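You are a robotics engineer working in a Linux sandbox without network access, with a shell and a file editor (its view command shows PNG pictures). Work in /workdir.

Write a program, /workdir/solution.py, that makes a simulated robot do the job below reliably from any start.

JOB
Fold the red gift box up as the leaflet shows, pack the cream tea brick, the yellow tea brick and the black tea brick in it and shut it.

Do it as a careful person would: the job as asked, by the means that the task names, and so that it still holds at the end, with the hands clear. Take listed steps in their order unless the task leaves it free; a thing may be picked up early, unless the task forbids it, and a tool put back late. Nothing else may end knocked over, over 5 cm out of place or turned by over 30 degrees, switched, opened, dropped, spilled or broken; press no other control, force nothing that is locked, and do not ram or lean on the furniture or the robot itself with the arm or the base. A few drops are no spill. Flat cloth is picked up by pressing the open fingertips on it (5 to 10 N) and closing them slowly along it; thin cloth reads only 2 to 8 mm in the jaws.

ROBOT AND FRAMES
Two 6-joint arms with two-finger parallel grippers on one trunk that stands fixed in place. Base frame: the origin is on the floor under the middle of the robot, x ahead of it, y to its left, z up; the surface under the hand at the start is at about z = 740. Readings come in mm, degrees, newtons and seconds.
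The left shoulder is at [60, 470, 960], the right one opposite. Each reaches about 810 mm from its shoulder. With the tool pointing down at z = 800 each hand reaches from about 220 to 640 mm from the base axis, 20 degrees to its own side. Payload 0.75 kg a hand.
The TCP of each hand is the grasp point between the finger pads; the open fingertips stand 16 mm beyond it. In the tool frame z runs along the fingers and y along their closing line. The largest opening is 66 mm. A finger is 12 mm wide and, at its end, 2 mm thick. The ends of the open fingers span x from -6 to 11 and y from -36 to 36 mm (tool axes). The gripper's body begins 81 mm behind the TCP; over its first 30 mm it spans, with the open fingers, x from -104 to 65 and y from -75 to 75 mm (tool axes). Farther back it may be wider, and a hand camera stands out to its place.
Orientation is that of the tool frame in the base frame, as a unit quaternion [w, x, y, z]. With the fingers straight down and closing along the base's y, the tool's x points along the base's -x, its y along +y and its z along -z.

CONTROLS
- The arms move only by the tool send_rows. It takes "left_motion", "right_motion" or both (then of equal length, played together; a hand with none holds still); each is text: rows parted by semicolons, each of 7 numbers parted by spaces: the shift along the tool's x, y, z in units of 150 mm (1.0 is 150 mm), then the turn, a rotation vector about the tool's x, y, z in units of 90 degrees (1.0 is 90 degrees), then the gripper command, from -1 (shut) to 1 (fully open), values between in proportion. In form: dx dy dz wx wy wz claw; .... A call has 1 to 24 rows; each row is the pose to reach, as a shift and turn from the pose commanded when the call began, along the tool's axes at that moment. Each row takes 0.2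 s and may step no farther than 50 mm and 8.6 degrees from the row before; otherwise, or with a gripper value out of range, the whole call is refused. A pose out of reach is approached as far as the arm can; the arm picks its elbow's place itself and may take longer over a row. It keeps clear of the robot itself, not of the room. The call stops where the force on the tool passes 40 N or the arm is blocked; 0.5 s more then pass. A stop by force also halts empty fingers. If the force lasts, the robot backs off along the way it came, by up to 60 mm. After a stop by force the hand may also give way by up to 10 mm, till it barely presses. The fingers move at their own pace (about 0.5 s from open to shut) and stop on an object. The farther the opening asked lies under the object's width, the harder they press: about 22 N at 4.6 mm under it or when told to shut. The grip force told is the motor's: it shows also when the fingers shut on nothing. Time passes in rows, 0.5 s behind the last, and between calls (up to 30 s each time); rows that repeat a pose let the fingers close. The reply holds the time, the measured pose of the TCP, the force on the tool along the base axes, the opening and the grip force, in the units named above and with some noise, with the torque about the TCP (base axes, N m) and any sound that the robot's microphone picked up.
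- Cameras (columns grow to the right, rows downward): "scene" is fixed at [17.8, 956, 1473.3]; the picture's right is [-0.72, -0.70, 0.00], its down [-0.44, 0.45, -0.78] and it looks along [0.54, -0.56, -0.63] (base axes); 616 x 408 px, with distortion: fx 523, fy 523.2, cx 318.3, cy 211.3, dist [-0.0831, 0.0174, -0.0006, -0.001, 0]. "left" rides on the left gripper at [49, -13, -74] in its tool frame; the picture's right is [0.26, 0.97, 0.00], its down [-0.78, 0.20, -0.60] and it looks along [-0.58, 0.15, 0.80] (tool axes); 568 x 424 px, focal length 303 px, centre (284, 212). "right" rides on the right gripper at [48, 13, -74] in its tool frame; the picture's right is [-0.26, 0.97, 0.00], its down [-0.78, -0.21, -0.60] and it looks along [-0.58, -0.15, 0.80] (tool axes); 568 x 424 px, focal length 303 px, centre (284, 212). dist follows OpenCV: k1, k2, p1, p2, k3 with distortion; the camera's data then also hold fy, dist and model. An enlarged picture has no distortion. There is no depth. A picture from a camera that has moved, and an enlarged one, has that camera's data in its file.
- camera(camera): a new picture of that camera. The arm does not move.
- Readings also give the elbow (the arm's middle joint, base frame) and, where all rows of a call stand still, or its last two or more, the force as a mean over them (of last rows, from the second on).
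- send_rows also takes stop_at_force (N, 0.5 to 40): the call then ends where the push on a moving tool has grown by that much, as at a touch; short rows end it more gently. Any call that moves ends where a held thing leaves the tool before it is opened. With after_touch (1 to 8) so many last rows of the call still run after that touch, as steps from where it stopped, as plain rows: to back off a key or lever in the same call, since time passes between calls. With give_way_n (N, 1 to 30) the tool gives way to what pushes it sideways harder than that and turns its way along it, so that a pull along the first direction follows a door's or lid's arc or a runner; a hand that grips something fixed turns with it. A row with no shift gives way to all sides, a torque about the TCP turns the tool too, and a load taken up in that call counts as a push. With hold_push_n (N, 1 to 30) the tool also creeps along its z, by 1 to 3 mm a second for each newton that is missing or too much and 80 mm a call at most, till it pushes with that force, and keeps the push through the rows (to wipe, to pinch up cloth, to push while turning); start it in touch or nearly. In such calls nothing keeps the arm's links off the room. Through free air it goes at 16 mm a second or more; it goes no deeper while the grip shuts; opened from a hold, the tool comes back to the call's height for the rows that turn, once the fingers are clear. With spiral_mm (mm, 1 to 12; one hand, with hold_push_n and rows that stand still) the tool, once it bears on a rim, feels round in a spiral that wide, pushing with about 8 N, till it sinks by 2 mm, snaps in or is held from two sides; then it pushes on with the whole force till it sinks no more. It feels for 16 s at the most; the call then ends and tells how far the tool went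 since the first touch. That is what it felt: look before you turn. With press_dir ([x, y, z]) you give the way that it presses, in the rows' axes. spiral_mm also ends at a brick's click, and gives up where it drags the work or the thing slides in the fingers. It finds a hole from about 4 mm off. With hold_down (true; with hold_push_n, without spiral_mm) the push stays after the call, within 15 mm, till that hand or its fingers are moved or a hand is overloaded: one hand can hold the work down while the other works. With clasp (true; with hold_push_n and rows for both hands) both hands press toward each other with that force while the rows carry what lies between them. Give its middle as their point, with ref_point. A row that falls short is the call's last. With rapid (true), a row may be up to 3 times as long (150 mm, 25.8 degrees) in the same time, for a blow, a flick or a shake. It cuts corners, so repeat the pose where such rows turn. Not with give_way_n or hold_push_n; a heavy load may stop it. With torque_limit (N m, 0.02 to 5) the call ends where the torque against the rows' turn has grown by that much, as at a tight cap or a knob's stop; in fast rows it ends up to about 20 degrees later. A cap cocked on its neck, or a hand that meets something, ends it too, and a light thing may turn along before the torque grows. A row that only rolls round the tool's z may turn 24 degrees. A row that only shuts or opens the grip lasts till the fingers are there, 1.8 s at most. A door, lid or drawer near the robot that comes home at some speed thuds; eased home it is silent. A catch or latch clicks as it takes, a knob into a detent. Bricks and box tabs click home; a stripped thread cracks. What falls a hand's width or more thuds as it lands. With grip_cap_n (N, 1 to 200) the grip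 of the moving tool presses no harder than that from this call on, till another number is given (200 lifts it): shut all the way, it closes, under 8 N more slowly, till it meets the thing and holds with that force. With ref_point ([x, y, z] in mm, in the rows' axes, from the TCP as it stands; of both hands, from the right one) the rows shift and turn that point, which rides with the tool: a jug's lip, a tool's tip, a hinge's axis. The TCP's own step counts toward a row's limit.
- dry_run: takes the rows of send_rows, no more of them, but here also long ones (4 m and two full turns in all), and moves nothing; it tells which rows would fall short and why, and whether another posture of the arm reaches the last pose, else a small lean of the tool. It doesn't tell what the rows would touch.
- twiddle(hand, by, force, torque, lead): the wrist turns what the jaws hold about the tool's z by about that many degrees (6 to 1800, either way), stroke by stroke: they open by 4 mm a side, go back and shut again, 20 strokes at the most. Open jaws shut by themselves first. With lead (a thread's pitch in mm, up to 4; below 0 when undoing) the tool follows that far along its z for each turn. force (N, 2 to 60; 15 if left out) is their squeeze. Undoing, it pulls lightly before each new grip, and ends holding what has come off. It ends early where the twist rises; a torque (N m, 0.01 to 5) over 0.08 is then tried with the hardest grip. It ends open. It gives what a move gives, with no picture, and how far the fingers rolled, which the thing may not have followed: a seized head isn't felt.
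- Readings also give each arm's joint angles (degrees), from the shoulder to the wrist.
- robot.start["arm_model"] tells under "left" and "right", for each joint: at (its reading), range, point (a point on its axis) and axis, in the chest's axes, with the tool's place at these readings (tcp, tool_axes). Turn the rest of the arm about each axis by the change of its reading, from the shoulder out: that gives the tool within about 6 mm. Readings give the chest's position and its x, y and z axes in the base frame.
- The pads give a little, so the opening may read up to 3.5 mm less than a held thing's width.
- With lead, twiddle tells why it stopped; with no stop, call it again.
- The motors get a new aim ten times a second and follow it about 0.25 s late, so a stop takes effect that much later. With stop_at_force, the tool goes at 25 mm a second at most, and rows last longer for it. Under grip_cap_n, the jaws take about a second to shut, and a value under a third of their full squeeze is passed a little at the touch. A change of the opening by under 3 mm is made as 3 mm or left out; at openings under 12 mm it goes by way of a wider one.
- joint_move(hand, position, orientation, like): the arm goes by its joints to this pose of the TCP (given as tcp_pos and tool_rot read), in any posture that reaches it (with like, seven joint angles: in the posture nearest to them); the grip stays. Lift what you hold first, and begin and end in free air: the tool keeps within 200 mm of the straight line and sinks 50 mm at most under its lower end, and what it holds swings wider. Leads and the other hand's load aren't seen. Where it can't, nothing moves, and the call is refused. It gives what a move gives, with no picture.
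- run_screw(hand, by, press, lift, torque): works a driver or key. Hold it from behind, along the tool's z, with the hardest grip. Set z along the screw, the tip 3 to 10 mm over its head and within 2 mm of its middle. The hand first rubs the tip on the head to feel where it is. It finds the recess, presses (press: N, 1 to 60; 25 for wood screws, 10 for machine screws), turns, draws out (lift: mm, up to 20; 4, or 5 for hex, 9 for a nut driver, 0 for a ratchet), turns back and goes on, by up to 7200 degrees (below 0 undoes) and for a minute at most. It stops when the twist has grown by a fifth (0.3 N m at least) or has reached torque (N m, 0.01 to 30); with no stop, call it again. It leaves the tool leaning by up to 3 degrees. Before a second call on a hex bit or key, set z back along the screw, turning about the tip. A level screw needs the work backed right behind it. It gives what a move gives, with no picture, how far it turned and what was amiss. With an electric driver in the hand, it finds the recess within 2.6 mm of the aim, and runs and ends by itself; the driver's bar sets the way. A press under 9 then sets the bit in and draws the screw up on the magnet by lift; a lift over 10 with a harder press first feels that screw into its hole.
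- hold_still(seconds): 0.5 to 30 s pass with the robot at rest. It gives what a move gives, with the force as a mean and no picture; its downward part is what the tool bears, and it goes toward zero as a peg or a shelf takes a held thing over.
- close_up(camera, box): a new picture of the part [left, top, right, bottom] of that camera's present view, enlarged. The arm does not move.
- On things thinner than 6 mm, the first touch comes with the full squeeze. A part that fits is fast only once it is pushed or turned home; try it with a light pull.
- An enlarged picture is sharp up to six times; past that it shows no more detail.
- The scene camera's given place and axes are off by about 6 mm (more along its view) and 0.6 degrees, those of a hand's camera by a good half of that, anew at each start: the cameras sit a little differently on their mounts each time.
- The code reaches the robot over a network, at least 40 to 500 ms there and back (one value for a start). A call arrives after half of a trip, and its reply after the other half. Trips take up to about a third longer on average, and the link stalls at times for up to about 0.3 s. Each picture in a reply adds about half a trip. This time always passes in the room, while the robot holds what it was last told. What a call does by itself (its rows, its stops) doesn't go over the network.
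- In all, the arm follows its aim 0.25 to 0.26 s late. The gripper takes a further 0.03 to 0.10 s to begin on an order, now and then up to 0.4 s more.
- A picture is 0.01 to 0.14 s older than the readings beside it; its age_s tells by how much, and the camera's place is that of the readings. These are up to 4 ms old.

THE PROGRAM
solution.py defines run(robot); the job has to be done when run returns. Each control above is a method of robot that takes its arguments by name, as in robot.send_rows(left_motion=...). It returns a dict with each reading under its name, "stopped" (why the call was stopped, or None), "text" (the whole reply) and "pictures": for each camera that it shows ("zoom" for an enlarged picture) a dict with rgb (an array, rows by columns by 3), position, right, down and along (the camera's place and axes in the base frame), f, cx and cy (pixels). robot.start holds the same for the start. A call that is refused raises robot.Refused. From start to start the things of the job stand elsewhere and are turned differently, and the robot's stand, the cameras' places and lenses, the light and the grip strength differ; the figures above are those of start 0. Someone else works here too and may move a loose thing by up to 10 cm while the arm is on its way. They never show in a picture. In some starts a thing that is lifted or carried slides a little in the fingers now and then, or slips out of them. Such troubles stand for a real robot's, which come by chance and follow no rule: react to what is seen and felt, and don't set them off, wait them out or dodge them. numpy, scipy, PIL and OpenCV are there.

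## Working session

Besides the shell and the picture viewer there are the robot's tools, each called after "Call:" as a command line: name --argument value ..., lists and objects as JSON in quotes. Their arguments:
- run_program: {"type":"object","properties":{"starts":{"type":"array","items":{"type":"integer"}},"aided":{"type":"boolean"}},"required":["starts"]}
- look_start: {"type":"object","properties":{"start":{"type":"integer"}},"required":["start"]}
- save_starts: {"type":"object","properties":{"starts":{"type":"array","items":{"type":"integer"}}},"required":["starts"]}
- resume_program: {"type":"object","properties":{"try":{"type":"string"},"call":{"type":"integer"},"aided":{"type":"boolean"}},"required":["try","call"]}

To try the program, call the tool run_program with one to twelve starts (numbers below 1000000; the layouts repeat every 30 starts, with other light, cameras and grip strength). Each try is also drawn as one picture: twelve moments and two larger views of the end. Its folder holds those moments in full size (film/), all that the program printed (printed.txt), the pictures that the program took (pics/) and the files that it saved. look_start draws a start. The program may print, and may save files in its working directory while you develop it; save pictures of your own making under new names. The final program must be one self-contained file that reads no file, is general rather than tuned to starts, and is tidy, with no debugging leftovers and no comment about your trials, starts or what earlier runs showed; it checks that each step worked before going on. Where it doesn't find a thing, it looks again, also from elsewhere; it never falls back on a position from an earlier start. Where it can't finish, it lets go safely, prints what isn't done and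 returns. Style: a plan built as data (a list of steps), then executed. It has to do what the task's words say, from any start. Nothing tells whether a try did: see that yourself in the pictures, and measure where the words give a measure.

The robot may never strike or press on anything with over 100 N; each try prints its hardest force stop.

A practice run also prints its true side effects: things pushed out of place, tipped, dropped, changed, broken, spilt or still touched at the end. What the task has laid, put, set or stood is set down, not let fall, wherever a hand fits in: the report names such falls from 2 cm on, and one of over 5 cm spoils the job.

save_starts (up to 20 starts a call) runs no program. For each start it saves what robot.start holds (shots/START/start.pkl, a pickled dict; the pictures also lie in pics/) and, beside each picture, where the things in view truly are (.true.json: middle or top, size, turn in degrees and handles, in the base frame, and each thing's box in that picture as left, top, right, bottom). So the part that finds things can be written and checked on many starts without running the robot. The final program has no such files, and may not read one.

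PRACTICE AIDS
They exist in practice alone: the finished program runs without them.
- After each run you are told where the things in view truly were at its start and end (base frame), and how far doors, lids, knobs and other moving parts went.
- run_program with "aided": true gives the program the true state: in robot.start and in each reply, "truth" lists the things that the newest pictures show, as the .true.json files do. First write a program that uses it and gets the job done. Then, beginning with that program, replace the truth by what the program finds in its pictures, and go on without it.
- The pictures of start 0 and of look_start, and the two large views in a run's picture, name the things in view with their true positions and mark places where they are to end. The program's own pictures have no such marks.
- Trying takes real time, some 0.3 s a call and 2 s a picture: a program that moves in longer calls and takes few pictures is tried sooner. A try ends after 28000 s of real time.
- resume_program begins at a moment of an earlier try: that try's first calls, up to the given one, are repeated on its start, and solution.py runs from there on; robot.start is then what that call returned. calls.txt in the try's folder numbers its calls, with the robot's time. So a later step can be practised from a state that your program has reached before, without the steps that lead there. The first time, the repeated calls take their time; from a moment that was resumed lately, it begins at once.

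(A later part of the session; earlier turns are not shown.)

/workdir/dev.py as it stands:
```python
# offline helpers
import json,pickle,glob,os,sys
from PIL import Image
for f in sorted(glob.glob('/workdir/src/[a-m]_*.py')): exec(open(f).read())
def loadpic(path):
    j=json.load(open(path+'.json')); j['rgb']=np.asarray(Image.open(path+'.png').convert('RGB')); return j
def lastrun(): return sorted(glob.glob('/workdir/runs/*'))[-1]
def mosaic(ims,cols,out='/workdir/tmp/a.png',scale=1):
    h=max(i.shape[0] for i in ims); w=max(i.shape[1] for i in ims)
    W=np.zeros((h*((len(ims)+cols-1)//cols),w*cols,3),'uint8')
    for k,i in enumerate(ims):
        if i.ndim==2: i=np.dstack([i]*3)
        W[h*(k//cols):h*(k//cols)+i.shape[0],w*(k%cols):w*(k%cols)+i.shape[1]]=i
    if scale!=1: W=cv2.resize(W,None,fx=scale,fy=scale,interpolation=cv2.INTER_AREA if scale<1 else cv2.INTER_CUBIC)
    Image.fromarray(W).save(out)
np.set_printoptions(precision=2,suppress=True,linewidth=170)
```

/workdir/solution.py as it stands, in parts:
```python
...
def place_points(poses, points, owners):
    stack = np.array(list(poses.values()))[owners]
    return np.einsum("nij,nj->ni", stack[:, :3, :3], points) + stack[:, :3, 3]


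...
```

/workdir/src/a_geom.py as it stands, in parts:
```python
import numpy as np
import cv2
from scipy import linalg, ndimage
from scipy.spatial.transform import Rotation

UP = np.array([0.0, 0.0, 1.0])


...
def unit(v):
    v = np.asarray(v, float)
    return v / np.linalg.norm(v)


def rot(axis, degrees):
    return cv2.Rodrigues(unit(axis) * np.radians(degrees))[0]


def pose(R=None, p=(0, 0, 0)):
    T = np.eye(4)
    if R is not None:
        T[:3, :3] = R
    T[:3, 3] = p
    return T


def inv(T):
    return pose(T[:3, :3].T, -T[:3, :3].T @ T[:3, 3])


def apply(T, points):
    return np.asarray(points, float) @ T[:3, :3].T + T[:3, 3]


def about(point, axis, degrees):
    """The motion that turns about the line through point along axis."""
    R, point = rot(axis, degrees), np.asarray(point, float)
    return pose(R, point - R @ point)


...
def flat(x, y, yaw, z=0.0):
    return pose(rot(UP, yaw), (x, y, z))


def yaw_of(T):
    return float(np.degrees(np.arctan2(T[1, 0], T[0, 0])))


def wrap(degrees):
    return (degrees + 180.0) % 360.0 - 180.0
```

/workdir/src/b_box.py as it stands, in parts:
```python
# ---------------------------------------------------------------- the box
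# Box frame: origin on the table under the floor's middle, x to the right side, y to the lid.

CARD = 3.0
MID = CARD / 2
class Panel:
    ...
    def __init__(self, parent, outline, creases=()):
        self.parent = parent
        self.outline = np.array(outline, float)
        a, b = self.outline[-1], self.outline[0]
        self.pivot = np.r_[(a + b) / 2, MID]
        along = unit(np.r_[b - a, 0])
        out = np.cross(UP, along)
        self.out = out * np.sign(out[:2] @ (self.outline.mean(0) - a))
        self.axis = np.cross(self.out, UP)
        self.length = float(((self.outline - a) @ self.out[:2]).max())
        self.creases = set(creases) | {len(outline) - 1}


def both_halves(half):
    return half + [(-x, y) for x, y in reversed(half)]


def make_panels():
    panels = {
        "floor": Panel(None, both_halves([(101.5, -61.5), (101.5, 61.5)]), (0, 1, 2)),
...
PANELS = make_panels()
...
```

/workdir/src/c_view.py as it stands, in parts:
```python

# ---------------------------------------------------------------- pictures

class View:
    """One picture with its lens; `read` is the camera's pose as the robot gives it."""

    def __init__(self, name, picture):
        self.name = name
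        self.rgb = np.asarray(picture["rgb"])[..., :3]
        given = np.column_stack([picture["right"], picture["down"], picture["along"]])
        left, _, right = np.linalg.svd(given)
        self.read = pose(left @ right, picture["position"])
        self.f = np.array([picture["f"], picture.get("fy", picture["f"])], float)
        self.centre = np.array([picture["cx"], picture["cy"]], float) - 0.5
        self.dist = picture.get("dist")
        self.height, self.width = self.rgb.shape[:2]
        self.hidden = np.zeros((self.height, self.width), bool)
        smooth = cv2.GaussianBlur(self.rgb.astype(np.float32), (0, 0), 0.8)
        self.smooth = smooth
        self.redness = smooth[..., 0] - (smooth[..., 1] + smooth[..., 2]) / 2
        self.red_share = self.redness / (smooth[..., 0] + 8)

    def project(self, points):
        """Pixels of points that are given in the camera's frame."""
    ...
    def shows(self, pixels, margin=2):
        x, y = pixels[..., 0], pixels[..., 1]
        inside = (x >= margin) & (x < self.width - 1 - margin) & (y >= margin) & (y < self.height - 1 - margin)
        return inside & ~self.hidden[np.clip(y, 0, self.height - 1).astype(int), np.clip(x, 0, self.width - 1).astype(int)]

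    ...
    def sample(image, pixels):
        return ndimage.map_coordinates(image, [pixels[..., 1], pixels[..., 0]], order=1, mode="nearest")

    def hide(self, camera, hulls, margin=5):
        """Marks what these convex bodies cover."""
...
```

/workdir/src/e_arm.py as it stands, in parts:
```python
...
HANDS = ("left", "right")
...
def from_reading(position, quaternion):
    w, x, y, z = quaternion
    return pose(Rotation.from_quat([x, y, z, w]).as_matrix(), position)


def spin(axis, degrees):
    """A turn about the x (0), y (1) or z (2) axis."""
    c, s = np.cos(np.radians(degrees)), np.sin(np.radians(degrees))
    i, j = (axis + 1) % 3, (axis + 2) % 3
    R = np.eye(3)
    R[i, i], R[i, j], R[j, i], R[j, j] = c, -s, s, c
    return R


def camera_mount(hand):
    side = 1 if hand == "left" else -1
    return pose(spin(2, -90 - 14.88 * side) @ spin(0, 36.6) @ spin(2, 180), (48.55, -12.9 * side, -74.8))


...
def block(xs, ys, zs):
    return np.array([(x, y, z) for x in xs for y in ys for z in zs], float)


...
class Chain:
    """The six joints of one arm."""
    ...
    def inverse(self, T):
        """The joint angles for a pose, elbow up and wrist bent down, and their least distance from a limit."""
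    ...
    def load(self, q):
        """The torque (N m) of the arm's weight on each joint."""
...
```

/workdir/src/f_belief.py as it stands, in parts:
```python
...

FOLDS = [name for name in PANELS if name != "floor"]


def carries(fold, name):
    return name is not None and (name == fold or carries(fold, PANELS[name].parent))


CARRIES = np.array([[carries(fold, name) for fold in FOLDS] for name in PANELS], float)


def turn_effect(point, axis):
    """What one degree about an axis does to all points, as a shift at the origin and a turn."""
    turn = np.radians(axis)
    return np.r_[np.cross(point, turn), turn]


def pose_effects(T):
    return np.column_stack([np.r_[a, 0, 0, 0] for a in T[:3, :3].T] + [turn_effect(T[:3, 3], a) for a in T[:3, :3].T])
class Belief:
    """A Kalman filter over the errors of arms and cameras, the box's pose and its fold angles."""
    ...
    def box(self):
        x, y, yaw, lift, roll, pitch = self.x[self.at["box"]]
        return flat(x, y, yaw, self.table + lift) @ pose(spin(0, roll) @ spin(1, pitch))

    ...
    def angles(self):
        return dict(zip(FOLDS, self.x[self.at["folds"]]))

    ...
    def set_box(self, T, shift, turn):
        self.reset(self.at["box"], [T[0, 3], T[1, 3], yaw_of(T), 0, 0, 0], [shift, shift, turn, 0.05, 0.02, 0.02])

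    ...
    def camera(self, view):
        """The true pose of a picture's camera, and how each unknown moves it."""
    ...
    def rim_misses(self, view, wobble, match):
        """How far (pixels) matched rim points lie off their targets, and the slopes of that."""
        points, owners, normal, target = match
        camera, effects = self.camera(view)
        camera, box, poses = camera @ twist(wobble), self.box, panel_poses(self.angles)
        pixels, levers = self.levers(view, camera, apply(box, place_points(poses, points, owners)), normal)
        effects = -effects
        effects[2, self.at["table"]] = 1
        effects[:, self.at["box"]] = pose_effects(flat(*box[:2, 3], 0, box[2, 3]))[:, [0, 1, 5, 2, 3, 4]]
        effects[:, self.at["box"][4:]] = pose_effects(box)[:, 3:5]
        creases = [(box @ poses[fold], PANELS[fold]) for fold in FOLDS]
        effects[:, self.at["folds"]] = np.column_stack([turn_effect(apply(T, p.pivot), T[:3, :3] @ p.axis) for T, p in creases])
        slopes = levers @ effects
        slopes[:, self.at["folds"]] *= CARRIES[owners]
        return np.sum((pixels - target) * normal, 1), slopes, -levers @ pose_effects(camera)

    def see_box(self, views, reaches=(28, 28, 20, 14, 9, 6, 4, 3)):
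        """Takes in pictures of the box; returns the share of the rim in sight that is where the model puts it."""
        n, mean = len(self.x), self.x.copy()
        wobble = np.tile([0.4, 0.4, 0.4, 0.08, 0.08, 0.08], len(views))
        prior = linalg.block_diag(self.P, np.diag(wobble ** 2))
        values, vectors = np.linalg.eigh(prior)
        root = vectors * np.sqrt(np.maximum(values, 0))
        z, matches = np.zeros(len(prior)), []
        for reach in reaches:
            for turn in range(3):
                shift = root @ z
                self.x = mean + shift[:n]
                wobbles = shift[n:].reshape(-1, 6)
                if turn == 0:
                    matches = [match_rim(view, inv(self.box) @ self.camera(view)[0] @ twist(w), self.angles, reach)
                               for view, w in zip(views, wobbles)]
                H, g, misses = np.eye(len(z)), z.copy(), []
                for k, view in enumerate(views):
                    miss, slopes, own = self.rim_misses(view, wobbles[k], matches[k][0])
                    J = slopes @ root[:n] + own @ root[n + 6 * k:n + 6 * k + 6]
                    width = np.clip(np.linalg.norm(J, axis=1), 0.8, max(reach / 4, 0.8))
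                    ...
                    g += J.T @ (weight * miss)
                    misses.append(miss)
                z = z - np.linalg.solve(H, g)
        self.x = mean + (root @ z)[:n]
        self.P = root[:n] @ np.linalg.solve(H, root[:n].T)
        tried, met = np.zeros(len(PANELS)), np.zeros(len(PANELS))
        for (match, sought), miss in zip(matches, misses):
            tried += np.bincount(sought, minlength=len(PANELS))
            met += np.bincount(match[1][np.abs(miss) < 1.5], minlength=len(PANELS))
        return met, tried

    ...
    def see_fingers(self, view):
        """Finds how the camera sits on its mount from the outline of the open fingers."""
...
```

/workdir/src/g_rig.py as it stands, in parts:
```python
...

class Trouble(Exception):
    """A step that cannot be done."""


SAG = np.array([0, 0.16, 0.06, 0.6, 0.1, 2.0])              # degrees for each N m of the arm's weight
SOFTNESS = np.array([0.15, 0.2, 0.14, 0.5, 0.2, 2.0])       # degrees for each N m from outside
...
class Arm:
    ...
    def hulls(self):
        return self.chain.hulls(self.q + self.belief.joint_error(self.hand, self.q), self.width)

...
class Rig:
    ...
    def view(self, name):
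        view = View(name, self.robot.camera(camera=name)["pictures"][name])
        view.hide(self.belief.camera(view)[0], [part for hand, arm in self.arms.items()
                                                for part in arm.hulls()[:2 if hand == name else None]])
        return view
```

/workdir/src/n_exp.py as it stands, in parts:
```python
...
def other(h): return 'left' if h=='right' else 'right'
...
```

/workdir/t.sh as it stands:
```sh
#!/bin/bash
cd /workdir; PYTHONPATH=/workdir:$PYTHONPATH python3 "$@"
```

View /workdir/tmp/a.png

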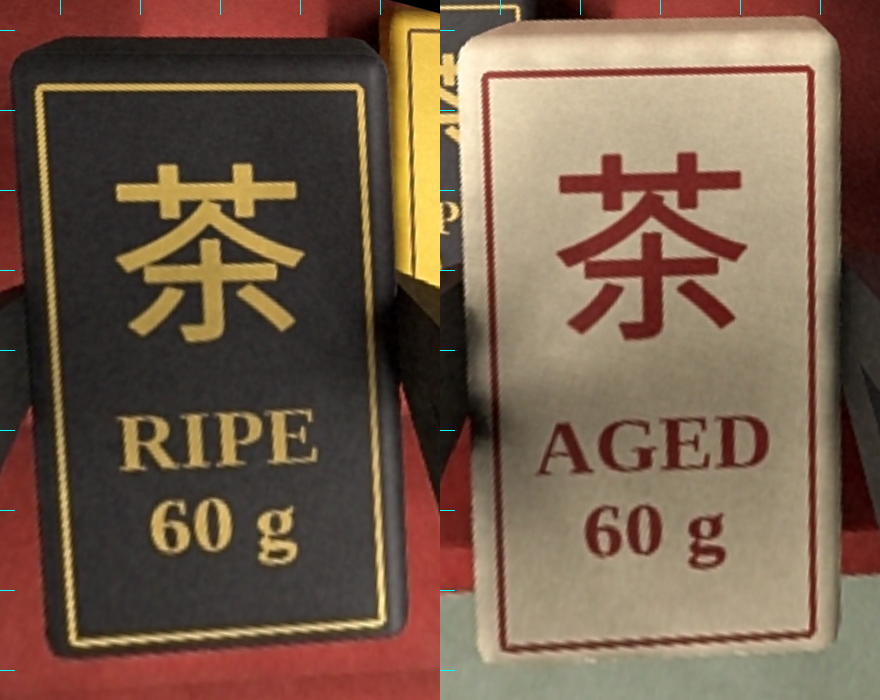

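```bash
cd /workdir && mkdir -p old && cp -r src old/src1 && mv src/n_exp.py src/x_*.py old/ && cat runs/055_start12/pics/*zoom.json | head -c 700; echo; sed -n 1,6p runs/056_start12/calls.txt | cut -c1-200
python3 - <<'EOF'
import re
p='/workdir/src/a_geom.py'; s=open(p).read()
s=s.replace('''import numpy as np
import cv2
from scipy import linalg, ndimage
''','''"""Folds the red gift box, packs the three tea bricks and shuts the lid.

The arms are soft and read some degrees off, so both are first calibrated on the flat blank, and a hand looks at
the box again just before it touches it. PLAN, at the end of the file, lists the steps; each is checked in pictures.
"""
import copy
import re
from collections import namedtuple

import cv2
import numpy as np
from scipy import linalg, ndimage
''')
s=s.replace('''UP = np.array([0.0, 0.0, 1.0])
''','''U, V, UP = np.eye(3)


class Trouble(Exception):
    """Something that keeps a step from going on."""
''')
s=s.replace('''def inv(T):''','''def shift(by):
    return pose(None, by)


def inv(T):''')
s=s.replace('''def wrap(degrees):''','''def heading(degrees):
    return rot(UP, degrees) @ U


def wrap(degrees):''')
open(p,'w').write(s)
p='/workdir/src/b_box.py'; s=open(p).read()
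s=s[:s.index('SLOTS = ')]+'''FOLDS = [name for name in PANELS if name != "floor"]
MIDDLE = np.array([0.0, 48.0, 0.0])             # of the whole blank


def panel_poses(angles):
    """For each panel, the motion from its place in the flat blank to its place at these fold angles."""
    poses = {}
    for name, panel in PANELS.items():
        poses[name] = np.eye(4) if panel.parent is None else \\
            poses[panel.parent] @ about(panel.pivot, panel.axis, angles.get(name, 0.0))
    return poses


def springs_back_to(angle):
    """Where a crease comes to rest after it was bent this far."""
    return max(0.575 * (angle - 14), 0.0)
'''
s=s.replace('''        self.creases = set(creases) | {len(outline) - 1}
''','''        self.creases = set(creases) | {len(outline) - 1}

    def edges(self):
        """Each edge's start, its run, its outward normal and whether it is a crease."""
        ring = np.c_[self.outline, np.zeros(len(self.outline))]
        runs = np.roll(ring, -1, 0) - ring
        sense = np.sign(np.cross(ring, runs)[:, 2].sum())
        return [(a, run, sense * unit(np.cross(run, UP)), k in self.creases) for k, (a, run) in enumerate(zip(ring, runs))]
''')
s=s.replace("# Box frame: origin on the table under the floor's middle, x to the right side, y to the lid.","# Box frame: origin on the table under the floor's middle, U to the right side, V to the lid.")
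open(p,'w').write(s)
p='/workdir/src/c_view.py'; s=open(p).read()
s=s.replace('''        smooth = cv2.GaussianBlur(self.rgb.astype(np.float32), (0, 0), 0.8)
        self.smooth = smooth
        self.redness = smooth[..., 0] - (smooth[..., 1] + smooth[..., 2]) / 2
        self.red_share = self.redness / (smooth[..., 0] + 8)
''','''        self.smooth = cv2.GaussianBlur(self.rgb.astype(np.float32), (0, 0), 0.8)
        self.redness = (self.smooth[..., 0] - self.smooth[..., 1:].max(2)) / (self.smooth[..., 0] + 8)
''')
s=s.replace('''        return ndimage.map_coordinates(image, [pixels[..., 1], pixels[..., 0]], order=1, mode="nearest")
''','''        return cv2.remap(image, np.float32(pixels), None, cv2.INTER_LINEAR, borderMode=cv2.BORDER_REPLICATE)

    def chart(self, camera, plane, radius, cell):
        """The pixels of a square grid round the origin of a plane, and which of them are in sight."""
        steps = np.arange(-radius, radius + cell / 2, cell)
        grid = np.stack(np.meshgrid(steps, steps, [0.0]), -1)[:, :, 0]
        seen = apply(inv(camera) @ plane, grid)
        pixels = self.project(seen)
        return pixels, self.shows(pixels) & (seen[..., 2] > 30)
''')
s=s.replace('''# ---------------------------------------------------------------- pictures
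''','''# ---------------------------------------------------------------- pictures

RED = 0.3                                       # the least redness of the box's faces

''')
open(p,'w').write(s)
EOF
cat > src/d_fit.py <<'EOF'


# ---------------------------------------------------------------- the box in pictures

def make_rim(spacing=4.0):
    """Points along the edges of both faces of each panel: place, direction, panel, and whether on a crease."""
    rows = []
    for index, panel in enumerate(PANELS.values()):
        for start, run, _, crease in panel.edges():
            count = int(np.linalg.norm(run) / spacing)
            rows += [(start + run * (k + 0.5) / count + z * UP, unit(run), index, crease) for k in range(count) for z in (0, CARD)]
    return [np.array(column) for column in zip(*rows)]


def make_solids(most=9):
    """The planes that bound each panel, and which of them look red; cut edges do not."""
    solids, red = [], []
    for panel in PANELS.values():
        walls = [(np.r_[normal, -normal @ start], crease) for start, _, normal, crease in panel.edges()
                 if ((panel.outline - start[:2]) @ normal[:2]).max() < 0.01]
        walls += [((0, 0, -1, 0), True)] + [((0, 0, 1, -CARD), True)] * (most - len(walls) - 1)
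        solids.append([plane for plane, _ in walls])
        red.append([is_red for _, is_red in walls])
    return np.array(solids, float), np.array(red)


RIM, RIM_ALONG, RIM_OWNER, RIM_CREASE = make_rim()
SOLIDS, SOLID_RED = make_solids()


def place_points(poses, points, owners):
    stack = np.array(list(poses.values()))[owners]
    return np.einsum("nij,nj->ni", stack[:, :3, :3], points) + stack[:, :3, 3]


def cast(poses, eye, rays):
    """For rays from the eye: after how many of their lengths they meet the box, which panel, and whether it is red."""
    depth, owner, red = np.full(len(rays), np.inf), np.full(len(rays), -1), np.zeros(len(rays), bool)
    for index, (planes, T) in enumerate(zip(SOLIDS, poses.values())):
        planes = planes @ inv(T)
        rate = planes[:, :3] @ rays.T + 1e-12
        reach = -(planes @ np.r_[eye, 1])[:, None] / rate
        entries = np.where(rate < 0, reach, -np.inf)
        enter = entries.max(0)
        hit = (enter > 0) & (enter < np.minimum(np.where(rate > 0, reach, np.inf).min(0), depth))
        depth[hit], owner[hit], red[hit] = enter[hit], index, SOLID_RED[index][entries[:, hit].argmax(0)]
    return depth, owner, red


def red_borders(view, camera, angles):
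    """The rim points at which a camera (in the box frame) should see red end: index, pixel, way out of the red."""
    poses, eye, back = panel_poses(angles), camera[:3, 3], inv(camera)
    placed = place_points(poses, RIM, RIM_OWNER)
    seen = apply(back, placed)
    index = np.flatnonzero((seen[:, 2] > 30) & view.shows(view.project(seen)))
    placed, seen, owner = placed[index], seen[index], RIM_OWNER[index]
    turns, sight = np.array(list(poses.values()))[owner, :3, :3], placed - eye
    along = np.einsum("nij,nj->ni", turns, RIM_ALONG[index])
    across = np.cross(along, sight)
    across *= 0.8 * seen[:, 2:] / view.f[0] / (np.linalg.norm(across, axis=1, keepdims=True) + 1e-9)
    depth, hit, red = (a.reshape(2, -1) for a in cast(poses, eye, np.vstack([sight + across, sight - across])))
    far_face = np.sum(turns[:, :, 2] * sight, 1) * (RIM[index, 2] - MID) > 0
    keep = (red[0] != red[1]) & (hit == owner).any(0) & (depth.min(0) > 0.97)
    keep &= ~(far_face & ~RIM_CREASE[index] & (red & (hit == owner)).any(0))
    pixels = view.project(seen)
    normal = (view.project(apply(back, placed + along)) - pixels)[:, ::-1] * [1, -1]
    outward = view.project(apply(back, placed + across * np.where(red[1], 1, -1)[:, None])) - pixels
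    normal *= np.sign(np.sum(normal * outward, 1, keepdims=True)) / (np.linalg.norm(normal, axis=1, keepdims=True) + 1e-9)
    return index[keep], pixels[keep], normal[keep]


def match_rim(view, camera, angles, reach):
    """Finds the red's end within reach (pixels) of where it should be; also gives the panels of all points sought."""
    index, pixels, normal = red_borders(view, camera, angles)
    if len(index) == 0:
        return (index, normal, pixels), index
    steps = np.arange(-reach - 1.5, reach + 1.51, 0.5)
    line = pixels[:, None] + steps[:, None] * normal[:, None]
    redness, colour = view.sample(view.redness, line), view.sample(view.smooth, line)
    fall = (redness[:, :-6] - redness[:, 6:]) * (redness[:, :-6] > RED) * view.shows(line[:, 3:-3])
    slope = np.linalg.norm(colour[:, 2:-4] - colour[:, 4:-2], axis=2)
    steps, rows = steps[3:-3], np.arange(len(index))
    peak = (slope >= np.roll(slope, 1, 1)) & (slope > np.roll(slope, -1, 1)) & (fall > 0.1)
    peak[:, [0, -1]] = False
    best = np.argmax(peak * fall * np.exp(-0.5 * (steps / reach) ** 2), 1)
    low, mid, high = (slope[rows, best + k] for k in (-1, 0, 1))
    offset = steps[best] + 0.25 * (low - high) / np.minimum(low - 2 * mid + high, -1e-6)
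    found = peak[rows, best]
    return (index[found], normal[found], (pixels + offset[:, None] * normal)[found]), RIM_OWNER[index]


def search_box(view, camera, angles, near, radius, cell=5):
    """The two poses round a point of the table at which the box's outline covers the red of a picture best."""
    pixels, shown = view.chart(camera, shift(near), radius + 300, cell)
    votes = np.float32(np.where(view.sample(view.redness, pixels) > RED, 1, -1) * shown)
    eye, poses, found = camera[:3, 3] - near, panel_poses(angles), []
    rings = [apply(poses[name], np.c_[panel.outline, np.full(len(panel.outline), MID)]) for name, panel in PANELS.items()]
    for yaw in range(0, 360, 5):
        shape = np.zeros((600 // cell + 1,) * 2, np.uint8)
        for ring in rings:
            ring = apply(flat(0, 0, yaw), ring)
            shadow = eye + (ring - eye) * eye[2] / np.maximum(eye[2] - ring[:, 2:], 30)
            cv2.fillPoly(shape, [np.int32((shadow[:, :2] + 300) / cell * 16)], 1, shift=4)
        _, score, _, corner = cv2.minMaxLoc(cv2.matchTemplate(votes, np.float32(shape), cv2.TM_CCORR))
        found.append((score, *(near[:2] + np.multiply(corner, cell) - radius), yaw))
    first = max(found)
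    second = max(other for other in found if abs(wrap(other[3] - first[3])) > 40)
    return [flat(*best[1:], near[2]) for best in (first, second)]


# ---------------------------------------------------------------- the bricks in pictures

BRICK = np.array([44.0, 76.0, 18.0])
PRINT_STROKES = [(2.5, -10, -21, 10, -21), (2.5, -4.3, -23.5, -4.3, -18.5), (2.5, 4.3, -23.5, 4.3, -18.5),
                 (2.5, 0, -18.5, -10, -12), (2.5, 0, -18.5, 10, -12), (2.3, -7, -10.3, 7, -10.3), (2.5, 0, -14, 0, -3),
                 (2.3, -4.5, -7.3, -8.5, -3.8), (2.3, 4.5, -7.3, 8.5, -3.8)]


def make_print(fine=8, radius=44):
    """The ink on a brick's top (a frame, the sign for tea and two lines of words), `fine` pixels to the mm."""
    ink = np.zeros((2 * radius * fine + 1,) * 2, np.float32)

    def pixel(x, y):
        return round((x + radius) * fine), round((y + radius) * fine)

    cv2.rectangle(ink, pixel(-18.5, -34.5), pixel(18.5, 34.5), 1.0, fine)
    for width, *ends in PRINT_STROKES:
        cv2.line(ink, pixel(*ends[:2]), pixel(*ends[2:]), 1.0, round(width * fine))
    cv2.rectangle(ink, pixel(-12, 7.5), pixel(12, 14), 0.42, -1)
    cv2.rectangle(ink, pixel(-8.3, 18), pixel(8.3, 24.5), 0.38, -1)
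    face = cv2.rectangle(np.zeros_like(ink), pixel(-21, -37), pixel(21, 37), 1.0, -1)
    ink = cv2.GaussianBlur(ink, (0, 0), fine)
    return (ink - ink[face > 0].mean()) * face


PRINT = make_print()


def print_match(ink, yaw):
    """How well the print, turned by yaw, fits at each place of a map of ink (1 pixel to the mm)."""
    turn = spin(2, -yaw)[:2, :2] * 8
    pattern = cv2.warpAffine(PRINT, np.c_[turn, 8 * 44 - turn @ [44, 44]], (89, 89), flags=cv2.INTER_LINEAR | cv2.WARP_INVERSE_MAP)
    return cv2.matchTemplate(ink, pattern / np.linalg.norm(pattern), cv2.TM_CCORR)


def spot_bricks(view, camera, plane, radius):
    """The bricks that lie on a plane within a radius of its origin: for each colour, (fit, pose)."""
    pixels, shown = view.chart(camera, plane @ shift(BRICK[2] * UP), radius + 44, 1.0)
    colour = view.sample(view.smooth, pixels)
    light = cv2.GaussianBlur(np.log(colour[..., 1] + 12), (0, 0), 0.6)
    disc, found = cv2.getStructuringElement(cv2.MORPH_ELLIPSE, (9, 9)), {}
    for kind, names in ((cv2.MORPH_BLACKHAT, ("cream", "yellow")), (cv2.MORPH_TOPHAT, ("black", "black"))):
        ink = np.sqrt(cv2.morphologyEx(light, kind, disc) + 0.02)
        ink = np.float32((ink - cv2.blur(ink, (41, 41))) * shown)
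        energy = 56 * np.sqrt(cv2.blur(ink * ink, (57, 57))[44:-44, 44:-44] + 0.002)
        fits, yaws = np.full(energy.shape, -1.0), np.zeros(energy.shape)
        for yaw in range(0, 360, 5):
            fit = print_match(ink, yaw) / energy
            fits, yaws = np.maximum(fit, fits), np.where(fit > fits, yaw, yaws)
        for _ in range(4):
            _, fit, _, (x, y) = cv2.minMaxLoc(fits)
            cv2.circle(fits, (x, y), 35, -1.0, -1)
            patch = ink[y:y + 89, x:x + 89]
            yaw = max(yaws[y, x] + np.arange(-3, 4), key=lambda turn: print_match(patch, turn)[0, 0])
            red, _, blue = np.percentile(colour[y + 28:y + 61, x + 28:x + 61], 80, (0, 1))
            name = names[int(blue < 0.5 * red)]
            if fit > found.get(name, (PRINT_FIT,))[0]:
                found[name] = fit, plane @ flat(x - radius, y - radius, yaw)
    return found
EOF
sed -i 's/^BRICK = np.array(\[44.0, 76.0, 18.0\])/BRICK = np.array([44.0, 76.0, 18.0])\nPRINT_FIT = 0.2/' src/d_fit.py
python3 - <<'EOF'
p='/workdir/src/e_arm.py'; s=open(p).read()
i=s.index('def spin('); j=s.index('def camera_mount')
sp=s[i:j]; s=s[:i]+s[j:]; open(p,'w').write(s)
p='/workdir/src/a_geom.py'; s=open(p).read(); s=s.replace('def pose(R=None',sp+'def pose(R=None'); open(p,'w').write(s)
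p='/workdir/src/f_belief.py'; s=open(p).read()
s=s.replace('''FOLDS = [name for name in PANELS if name != "floor"]


''','')
s=s.replace('''        points, owners, normal, target = match
''','''        index, normal, target = match
        points, owners = RIM[index], RIM_OWNER[index]
''')
s=s.replace('np.bincount(match[1][np.abs(miss) < 1.5]','np.bincount(RIM_OWNER[match[0]][np.abs(miss) < 1.5]')
s=s.replace('''                shift = root @ z
                self.x = mean + shift[:n]
                wobbles = shift[n:].reshape(-1, 6)''','''                change = root @ z
                self.x, wobbles = mean + change[:n], change[n:].reshape(-1, 6)''')
open(p,'w').write(s)
p='/workdir/src/g_rig.py'; s=open(p).read()
s=s.replace('''class Trouble(Exception):
    """A step that cannot be done."""


''','')
open(p,'w').write(s)
EOF
cat > tmp/v1.py <<'EOF'
from dev import *
import time
for s in range(20):
    st=pickle.load(open(f'shots/{s}/start.pkl','rb')); ch={h:Chain(h,st) for h in HANDS}; be=Belief(ch,740.)
    tr=json.load(open(f'shots/{s}/pics/000_scene.true.json')); tr=tr if isinstance(tr,list) else tr['things']; b=[t for t in tr if t['name']=='red gift box'][0]
    v=View('scene',st['pictures']['scene']); qs={h:ch[h].inverse(from_reading(st[h+'_tcp_pos'],st[h+'_tool_rot']))[0] for h in HANDS}
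    v.hide(v.read,[p for h in HANDS for p in ch[h].hulls(qs[h],66)]+[block((-150,178),(-650,650),(815,832))],2)
    t0=time.time(); c=search_box(v,v.read,{},np.array([420,100,740.]),350); t1=time.time(); out=[]
    for T in c:
        t=copy.deepcopy(be); t.set_box(T,8,3); met,tried=t.see_box([v],(8,5,3,3)); out.append('%d/%d %s %.1f'%(met.sum(),tried.sum(),(t.box[:2,3]-b['centre'][:2]).round(),wrap(yaw_of(t.box)-b['yaw'])))
    res=[]
    for h in HANDS:
        vh=View(h,st['pictures'][h]); res.append(round(be.see_fingers(vh),2))
    print(s,out,'%.1f %.1f'%(t1-t0,time.time()-t1),res)
EOF
./t.sh tmp/v1.py
```

```text
{"position": [159.3, 859.0, 1572.0], "right": [-0.9128, -0.4083, 0.0], "down": [-0.2917, 0.6521, -0.6998], "along": [0.2857, -0.6388, -0.7144], "f": 1633.0, "cx": 164.7, "cy": 262.3, "age_s": 0.032}{"position": [159.3, 859.0, 1572.0], "right": [-0.9128, -0.4083, 0.0], "down": [-0.2917, 0.6521, -0.6998], "along": [0.2857, -0.6388, -0.7144], "f": 1777.4, "cx": 182.9, "cy": 196.7, "age_s": 0.026}{"position": [159.3, 859.0, 1572.0], "right": [-0.9128, -0.4083, 0.0], "down": [-0.2917, 0.6521, -0.6998], "along": [0.2857, -0.6388, -0.7144], "f": 1793.9, "cx": 127.4, "cy": 356.7, "age_s": 0.046}{"position": [159.3, 859.0, 1572.0], "right": [-0.9128, -0.4083, 0.0], "down": [-0.2917, 0.6521, -0.6998],
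1 1.5 s joint_move
2 3.1 s joint_move
3 5.3 s send_rows
4 6.0 s send_rows
5 6.1 s camera
6 9.6 s send_rows
0 ['296/431 [6. 2.] 0.4', '78/387 [102.  12.] -179.8'] 0.1 0.1 [0.98, 0.92]
1 ['358/441 [2. 7.] -0.1', '107/443 [33. 96.] 179.8'] 0.1 0.1 [1.0, 0.99]
2 ['385/418 [-4.  4.] -0.1', '102/421 [-10.  95.] 177.0'] 0.1 0.1 [0.97, 1.0]
3 ['395/437 [ 9. -9.] -0.2', '104/410 [-10.  81.] 176.7'] 0.1 0.1 [0.98, 1.0]
4 ['369/397 [-5. -8.] -1.2', '98/340 [-43.  78.] -179.0'] 0.1 0.1 [1.0, 1.0]
5 ['392/430 [-1.  3.] 0.2', '137/461 [ 56. -74.] 176.6'] 0.1 0.1 [1.0, 1.0]
6 ['317/342 [14. -4.] -0.0', '174/373 [110. -18.] -179.5'] 0.1 0.1 [1.0, 0.98]
7 ['267/379 [-11. -18.] -0.0', '113/364 [-78.  46.] -175.8'] 0.1 0.1 [0.97, 0.92]
8 ['110/135 [-10.  -4.] 0.8', '63/90 [-10.  -6.] -179.5'] 0.1 0.1 [1.0, 0.98]
9 ['390/436 [-3.  1.] -0.1', '116/430 [-36.  89.] -179.6'] 0.1 0.1 [1.0, 0.94]
10 ['345/386 [-12.  11.] 0.1', '102/345 [20. 99.] -179.6'] 0.1 0.1 [1.0, 0.97]
11 ['394/411 [  2. -17.] -0.2', '127/419 [-61.  49.] -176.1'] 0.1 0.1 [1.0, 0.98]
12 ['402/454 [16.  3.] -0.1', '117/421 [-31.  85.] 179.7'] 0.1 0.1 [1.0, 0.99]
13 ['256/311 [  8. -14.] -0.6', '113/313 [-14.  69.] -176.7'] 0.1 0.1 [1.0, 0.9]
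14 ['345/405 [-21.  -5.] -1.1', '122/410 [49. 53.] 179.8'] 0.1 0.1 [0.99, 1.0]
15 ['396/449 [-8. -1.] -0.9', '107/425 [-5. 85.] 176.6'] 0.1 0.1 [1.0, 0.99]
16 ['198/222 [-9.  6.] -0.1', '87/245 [  5. -84.] 175.2'] 0.1 0.1 [1.0, 0.99]
17 ['228/266 [ 7. -3.] -0.1', '112/313 [ 91. -55.] 178.1'] 0.1 0.1 [1.0, 0.98]
18 ['405/444 [-5. 11.] -0.1', '117/403 [-36. 100.] 179.9'] 0.1 0.1 [0.72, 1.0]
19 ['389/425 [6. 1.] 0.3', '135/421 [-18.  90.] -175.4'] 0.1 0.1 [1.0, 0.99]
```

```bash
cd /workdir && ls src
cat > tmp/v2.py <<'EOF'
from dev import *
import time
PRINT_FIT=0.05
for s in range(20):
    st=pickle.load(open(f'shots/{s}/start.pkl','rb')); ch={h:Chain(h,st) for h in HANDS}; be=Belief(ch,740.)
    tr=json.load(open(f'shots/{s}/pics/000_right.true.json')); tr=tr if isinstance(tr,list) else tr['things']; bs=[t for t in tr if t['name']=='tea brick']
    v=View('right',st['pictures']['right']); q=ch['right'].inverse(from_reading(st['right_tcp_pos'],st['right_tool_rot']))[0]
    v.hide(v.read,ch['right'].hulls(q,66)[:2],3)
    t0=time.time(); f=spot_bricks(v,v.read,shift((420,-120,740)),260); out=[]
    for n,(fit,T) in f.items():
        b=min(bs,key=lambda b: np.linalg.norm(T[:2,3]-b['centre'][:2])) if bs else None
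        out.append('%s %.2f d%d a%d'%(n[0],fit,np.linalg.norm(T[:2,3]-b['centre'][:2]),wrap(2*(yaw_of(T)-b['yaw']))/2) if b else '%s %.2f'%(n[0],fit))
    print(s,len(bs),out,'%.1fs'%(time.time()-t0))
EOF
./t.sh tmp/v2.py
```

```text
a_geom.py
b_box.py
c_view.py
d_fit.py
e_arm.py
f_belief.py
g_rig.py
n_dbg.py
0 3 ['c 0.69 d16 a2', 'y 0.66 d11 a1', 'b 0.41 d13 a2'] 0.7s
1 3 ['c 0.69 d10 a5', 'y 0.43 d13 a7', 'b 0.53 d25 a5'] 0.7s
2 3 ['c 0.39 d43 a46', 'b 0.66 d19 a-3'] 0.7s
3 3 ['y 0.70 d16 a0', 'c 0.57 d24 a1', 'b 0.75 d13 a1'] 0.8s
4 3 ['c 0.71 d4 a0', 'y 0.63 d6 a0', 'b 0.54 d2 a1'] 0.8s
5 3 ['y 0.67 d27 a3', 'c 0.61 d23 a3', 'b 0.43 d34 a4'] 0.7s
6 3 ['y 0.73 d8 a-3', 'c 0.46 d19 a-2', 'b 0.51 d20 a-3'] 0.7s
7 3 ['c 0.37 d31 a-61', 'b 0.51 d5 a1'] 0.7s
8 3 ['c 0.80 d14 a-3', 'y 0.69 d7 a-3', 'b 0.59 d19 a-2'] 0.7s
9 3 ['c 0.72 d16 a-3', 'y 0.66 d22 a-3', 'b 0.55 d11 a-3'] 0.7s
10 3 ['y 0.66 d13 a-1', 'c 0.66 d13 a1', 'b 0.32 d12 a1'] 0.7s
11 3 ['c 0.68 d9 a-3', 'y 0.58 d17 a-2', 'b 0.51 d16 a-3'] 0.7s
12 3 ['c 0.57 d15 a-3', 'y 0.49 d20 a-1', 'b 0.57 d21 a-2'] 0.7s
13 3 ['y 0.74 d10 a-1', 'c 0.72 d11 a-1', 'b 0.62 d10 a0'] 0.7s
14 3 ['c 0.55 d15 a0', 'y 0.46 d15 a0', 'b 0.47 d17 a0'] 0.7s
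15 3 ['c 0.71 d19 a3', 'b 0.76 d9 a4'] 0.8s
16 3 ['y 0.67 d11 a1', 'c 0.56 d13 a0', 'b 0.52 d15 a1'] 0.7s
17 3 ['y 0.62 d14 a-1', 'c 0.59 d14 a-1', 'b 0.58 d13 a0'] 0.7s
18 3 ['c 0.66 d18 a1', 'y 0.62 d12 a1', 'b 0.34 d33 a-73'] 0.7s
19 3 ['c 0.70 d15 a0', 'y 0.61 d25 a1', 'b 0.67 d16 a0'] 0.7s
```

```bash
cd /workdir; ls; ls src old; wc -l src/*.py old/*.py; cat build.sh t.sh dev.py
```

```text
an1.py
an2.py
an3.py
an4.py
an5.py
an6.py
an_g.py
build.sh
dev.py
dv.py
old
pics
runs
shots
sn.py
solution.py
src
start0
t.sh
tmp
old:
n_exp.py
src1
x_1.py
x_2.py
x_calib.py
x_fric.py

src:
a_geom.py
b_box.py
c_view.py
d_fit.py
e_arm.py
f_belief.py
g_rig.py
n_dbg.py
   102 src/a_geom.py
    79 src/b_box.py
    64 src/c_view.py
   170 src/d_fit.py
    91 src/e_arm.py
   184 src/f_belief.py
   181 src/g_rig.py
    77 src/n_dbg.py
   653 old/n_exp.py
    25 old/x_1.py
     4 old/x_2.py
    52 old/x_calib.py
    23 old/x_fric.py
  1705 total
#!/bin/bash
cd /workdir; cat src/[a-n]_*.py src/$1.py > solution.py; python3 -c "import ast;ast.parse(open('solution.py').read())"
#!/bin/bash
cd /workdir; PYTHONPATH=/workdir:$PYTHONPATH python3 "$@"
# offline helpers
import json,pickle,glob,os,sys
from PIL import Image
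for f in sorted(glob.glob('/workdir/src/[a-m]_*.py')): exec(open(f).read())
def loadpic(path):
    j=json.load(open(path+'.json')); j['rgb']=np.asarray(Image.open(path+'.png').convert('RGB')); return j
def lastrun(): return sorted(glob.glob('/workdir/runs/*'))[-1]
def mosaic(ims,cols,out='/workdir/tmp/a.png',scale=1):
    h=max(i.shape[0] for i in ims); w=max(i.shape[1] for i in ims)
    W=np.zeros((h*((len(ims)+cols-1)//cols),w*cols,3),'uint8')
    for k,i in enumerate(ims):
        if i.ndim==2: i=np.dstack([i]*3)
        W[h*(k//cols):h*(k//cols)+i.shape[0],w*(k%cols):w*(k%cols)+i.shape[1]]=i
    if scale!=1: W=cv2.resize(W,None,fx=scale,fy=scale,interpolation=cv2.INTER_AREA if scale<1 else cv2.INTER_CUBIC)
    Image.fromarray(W).save(out)
np.set_printoptions(precision=2,suppress=True,linewidth=170)
```

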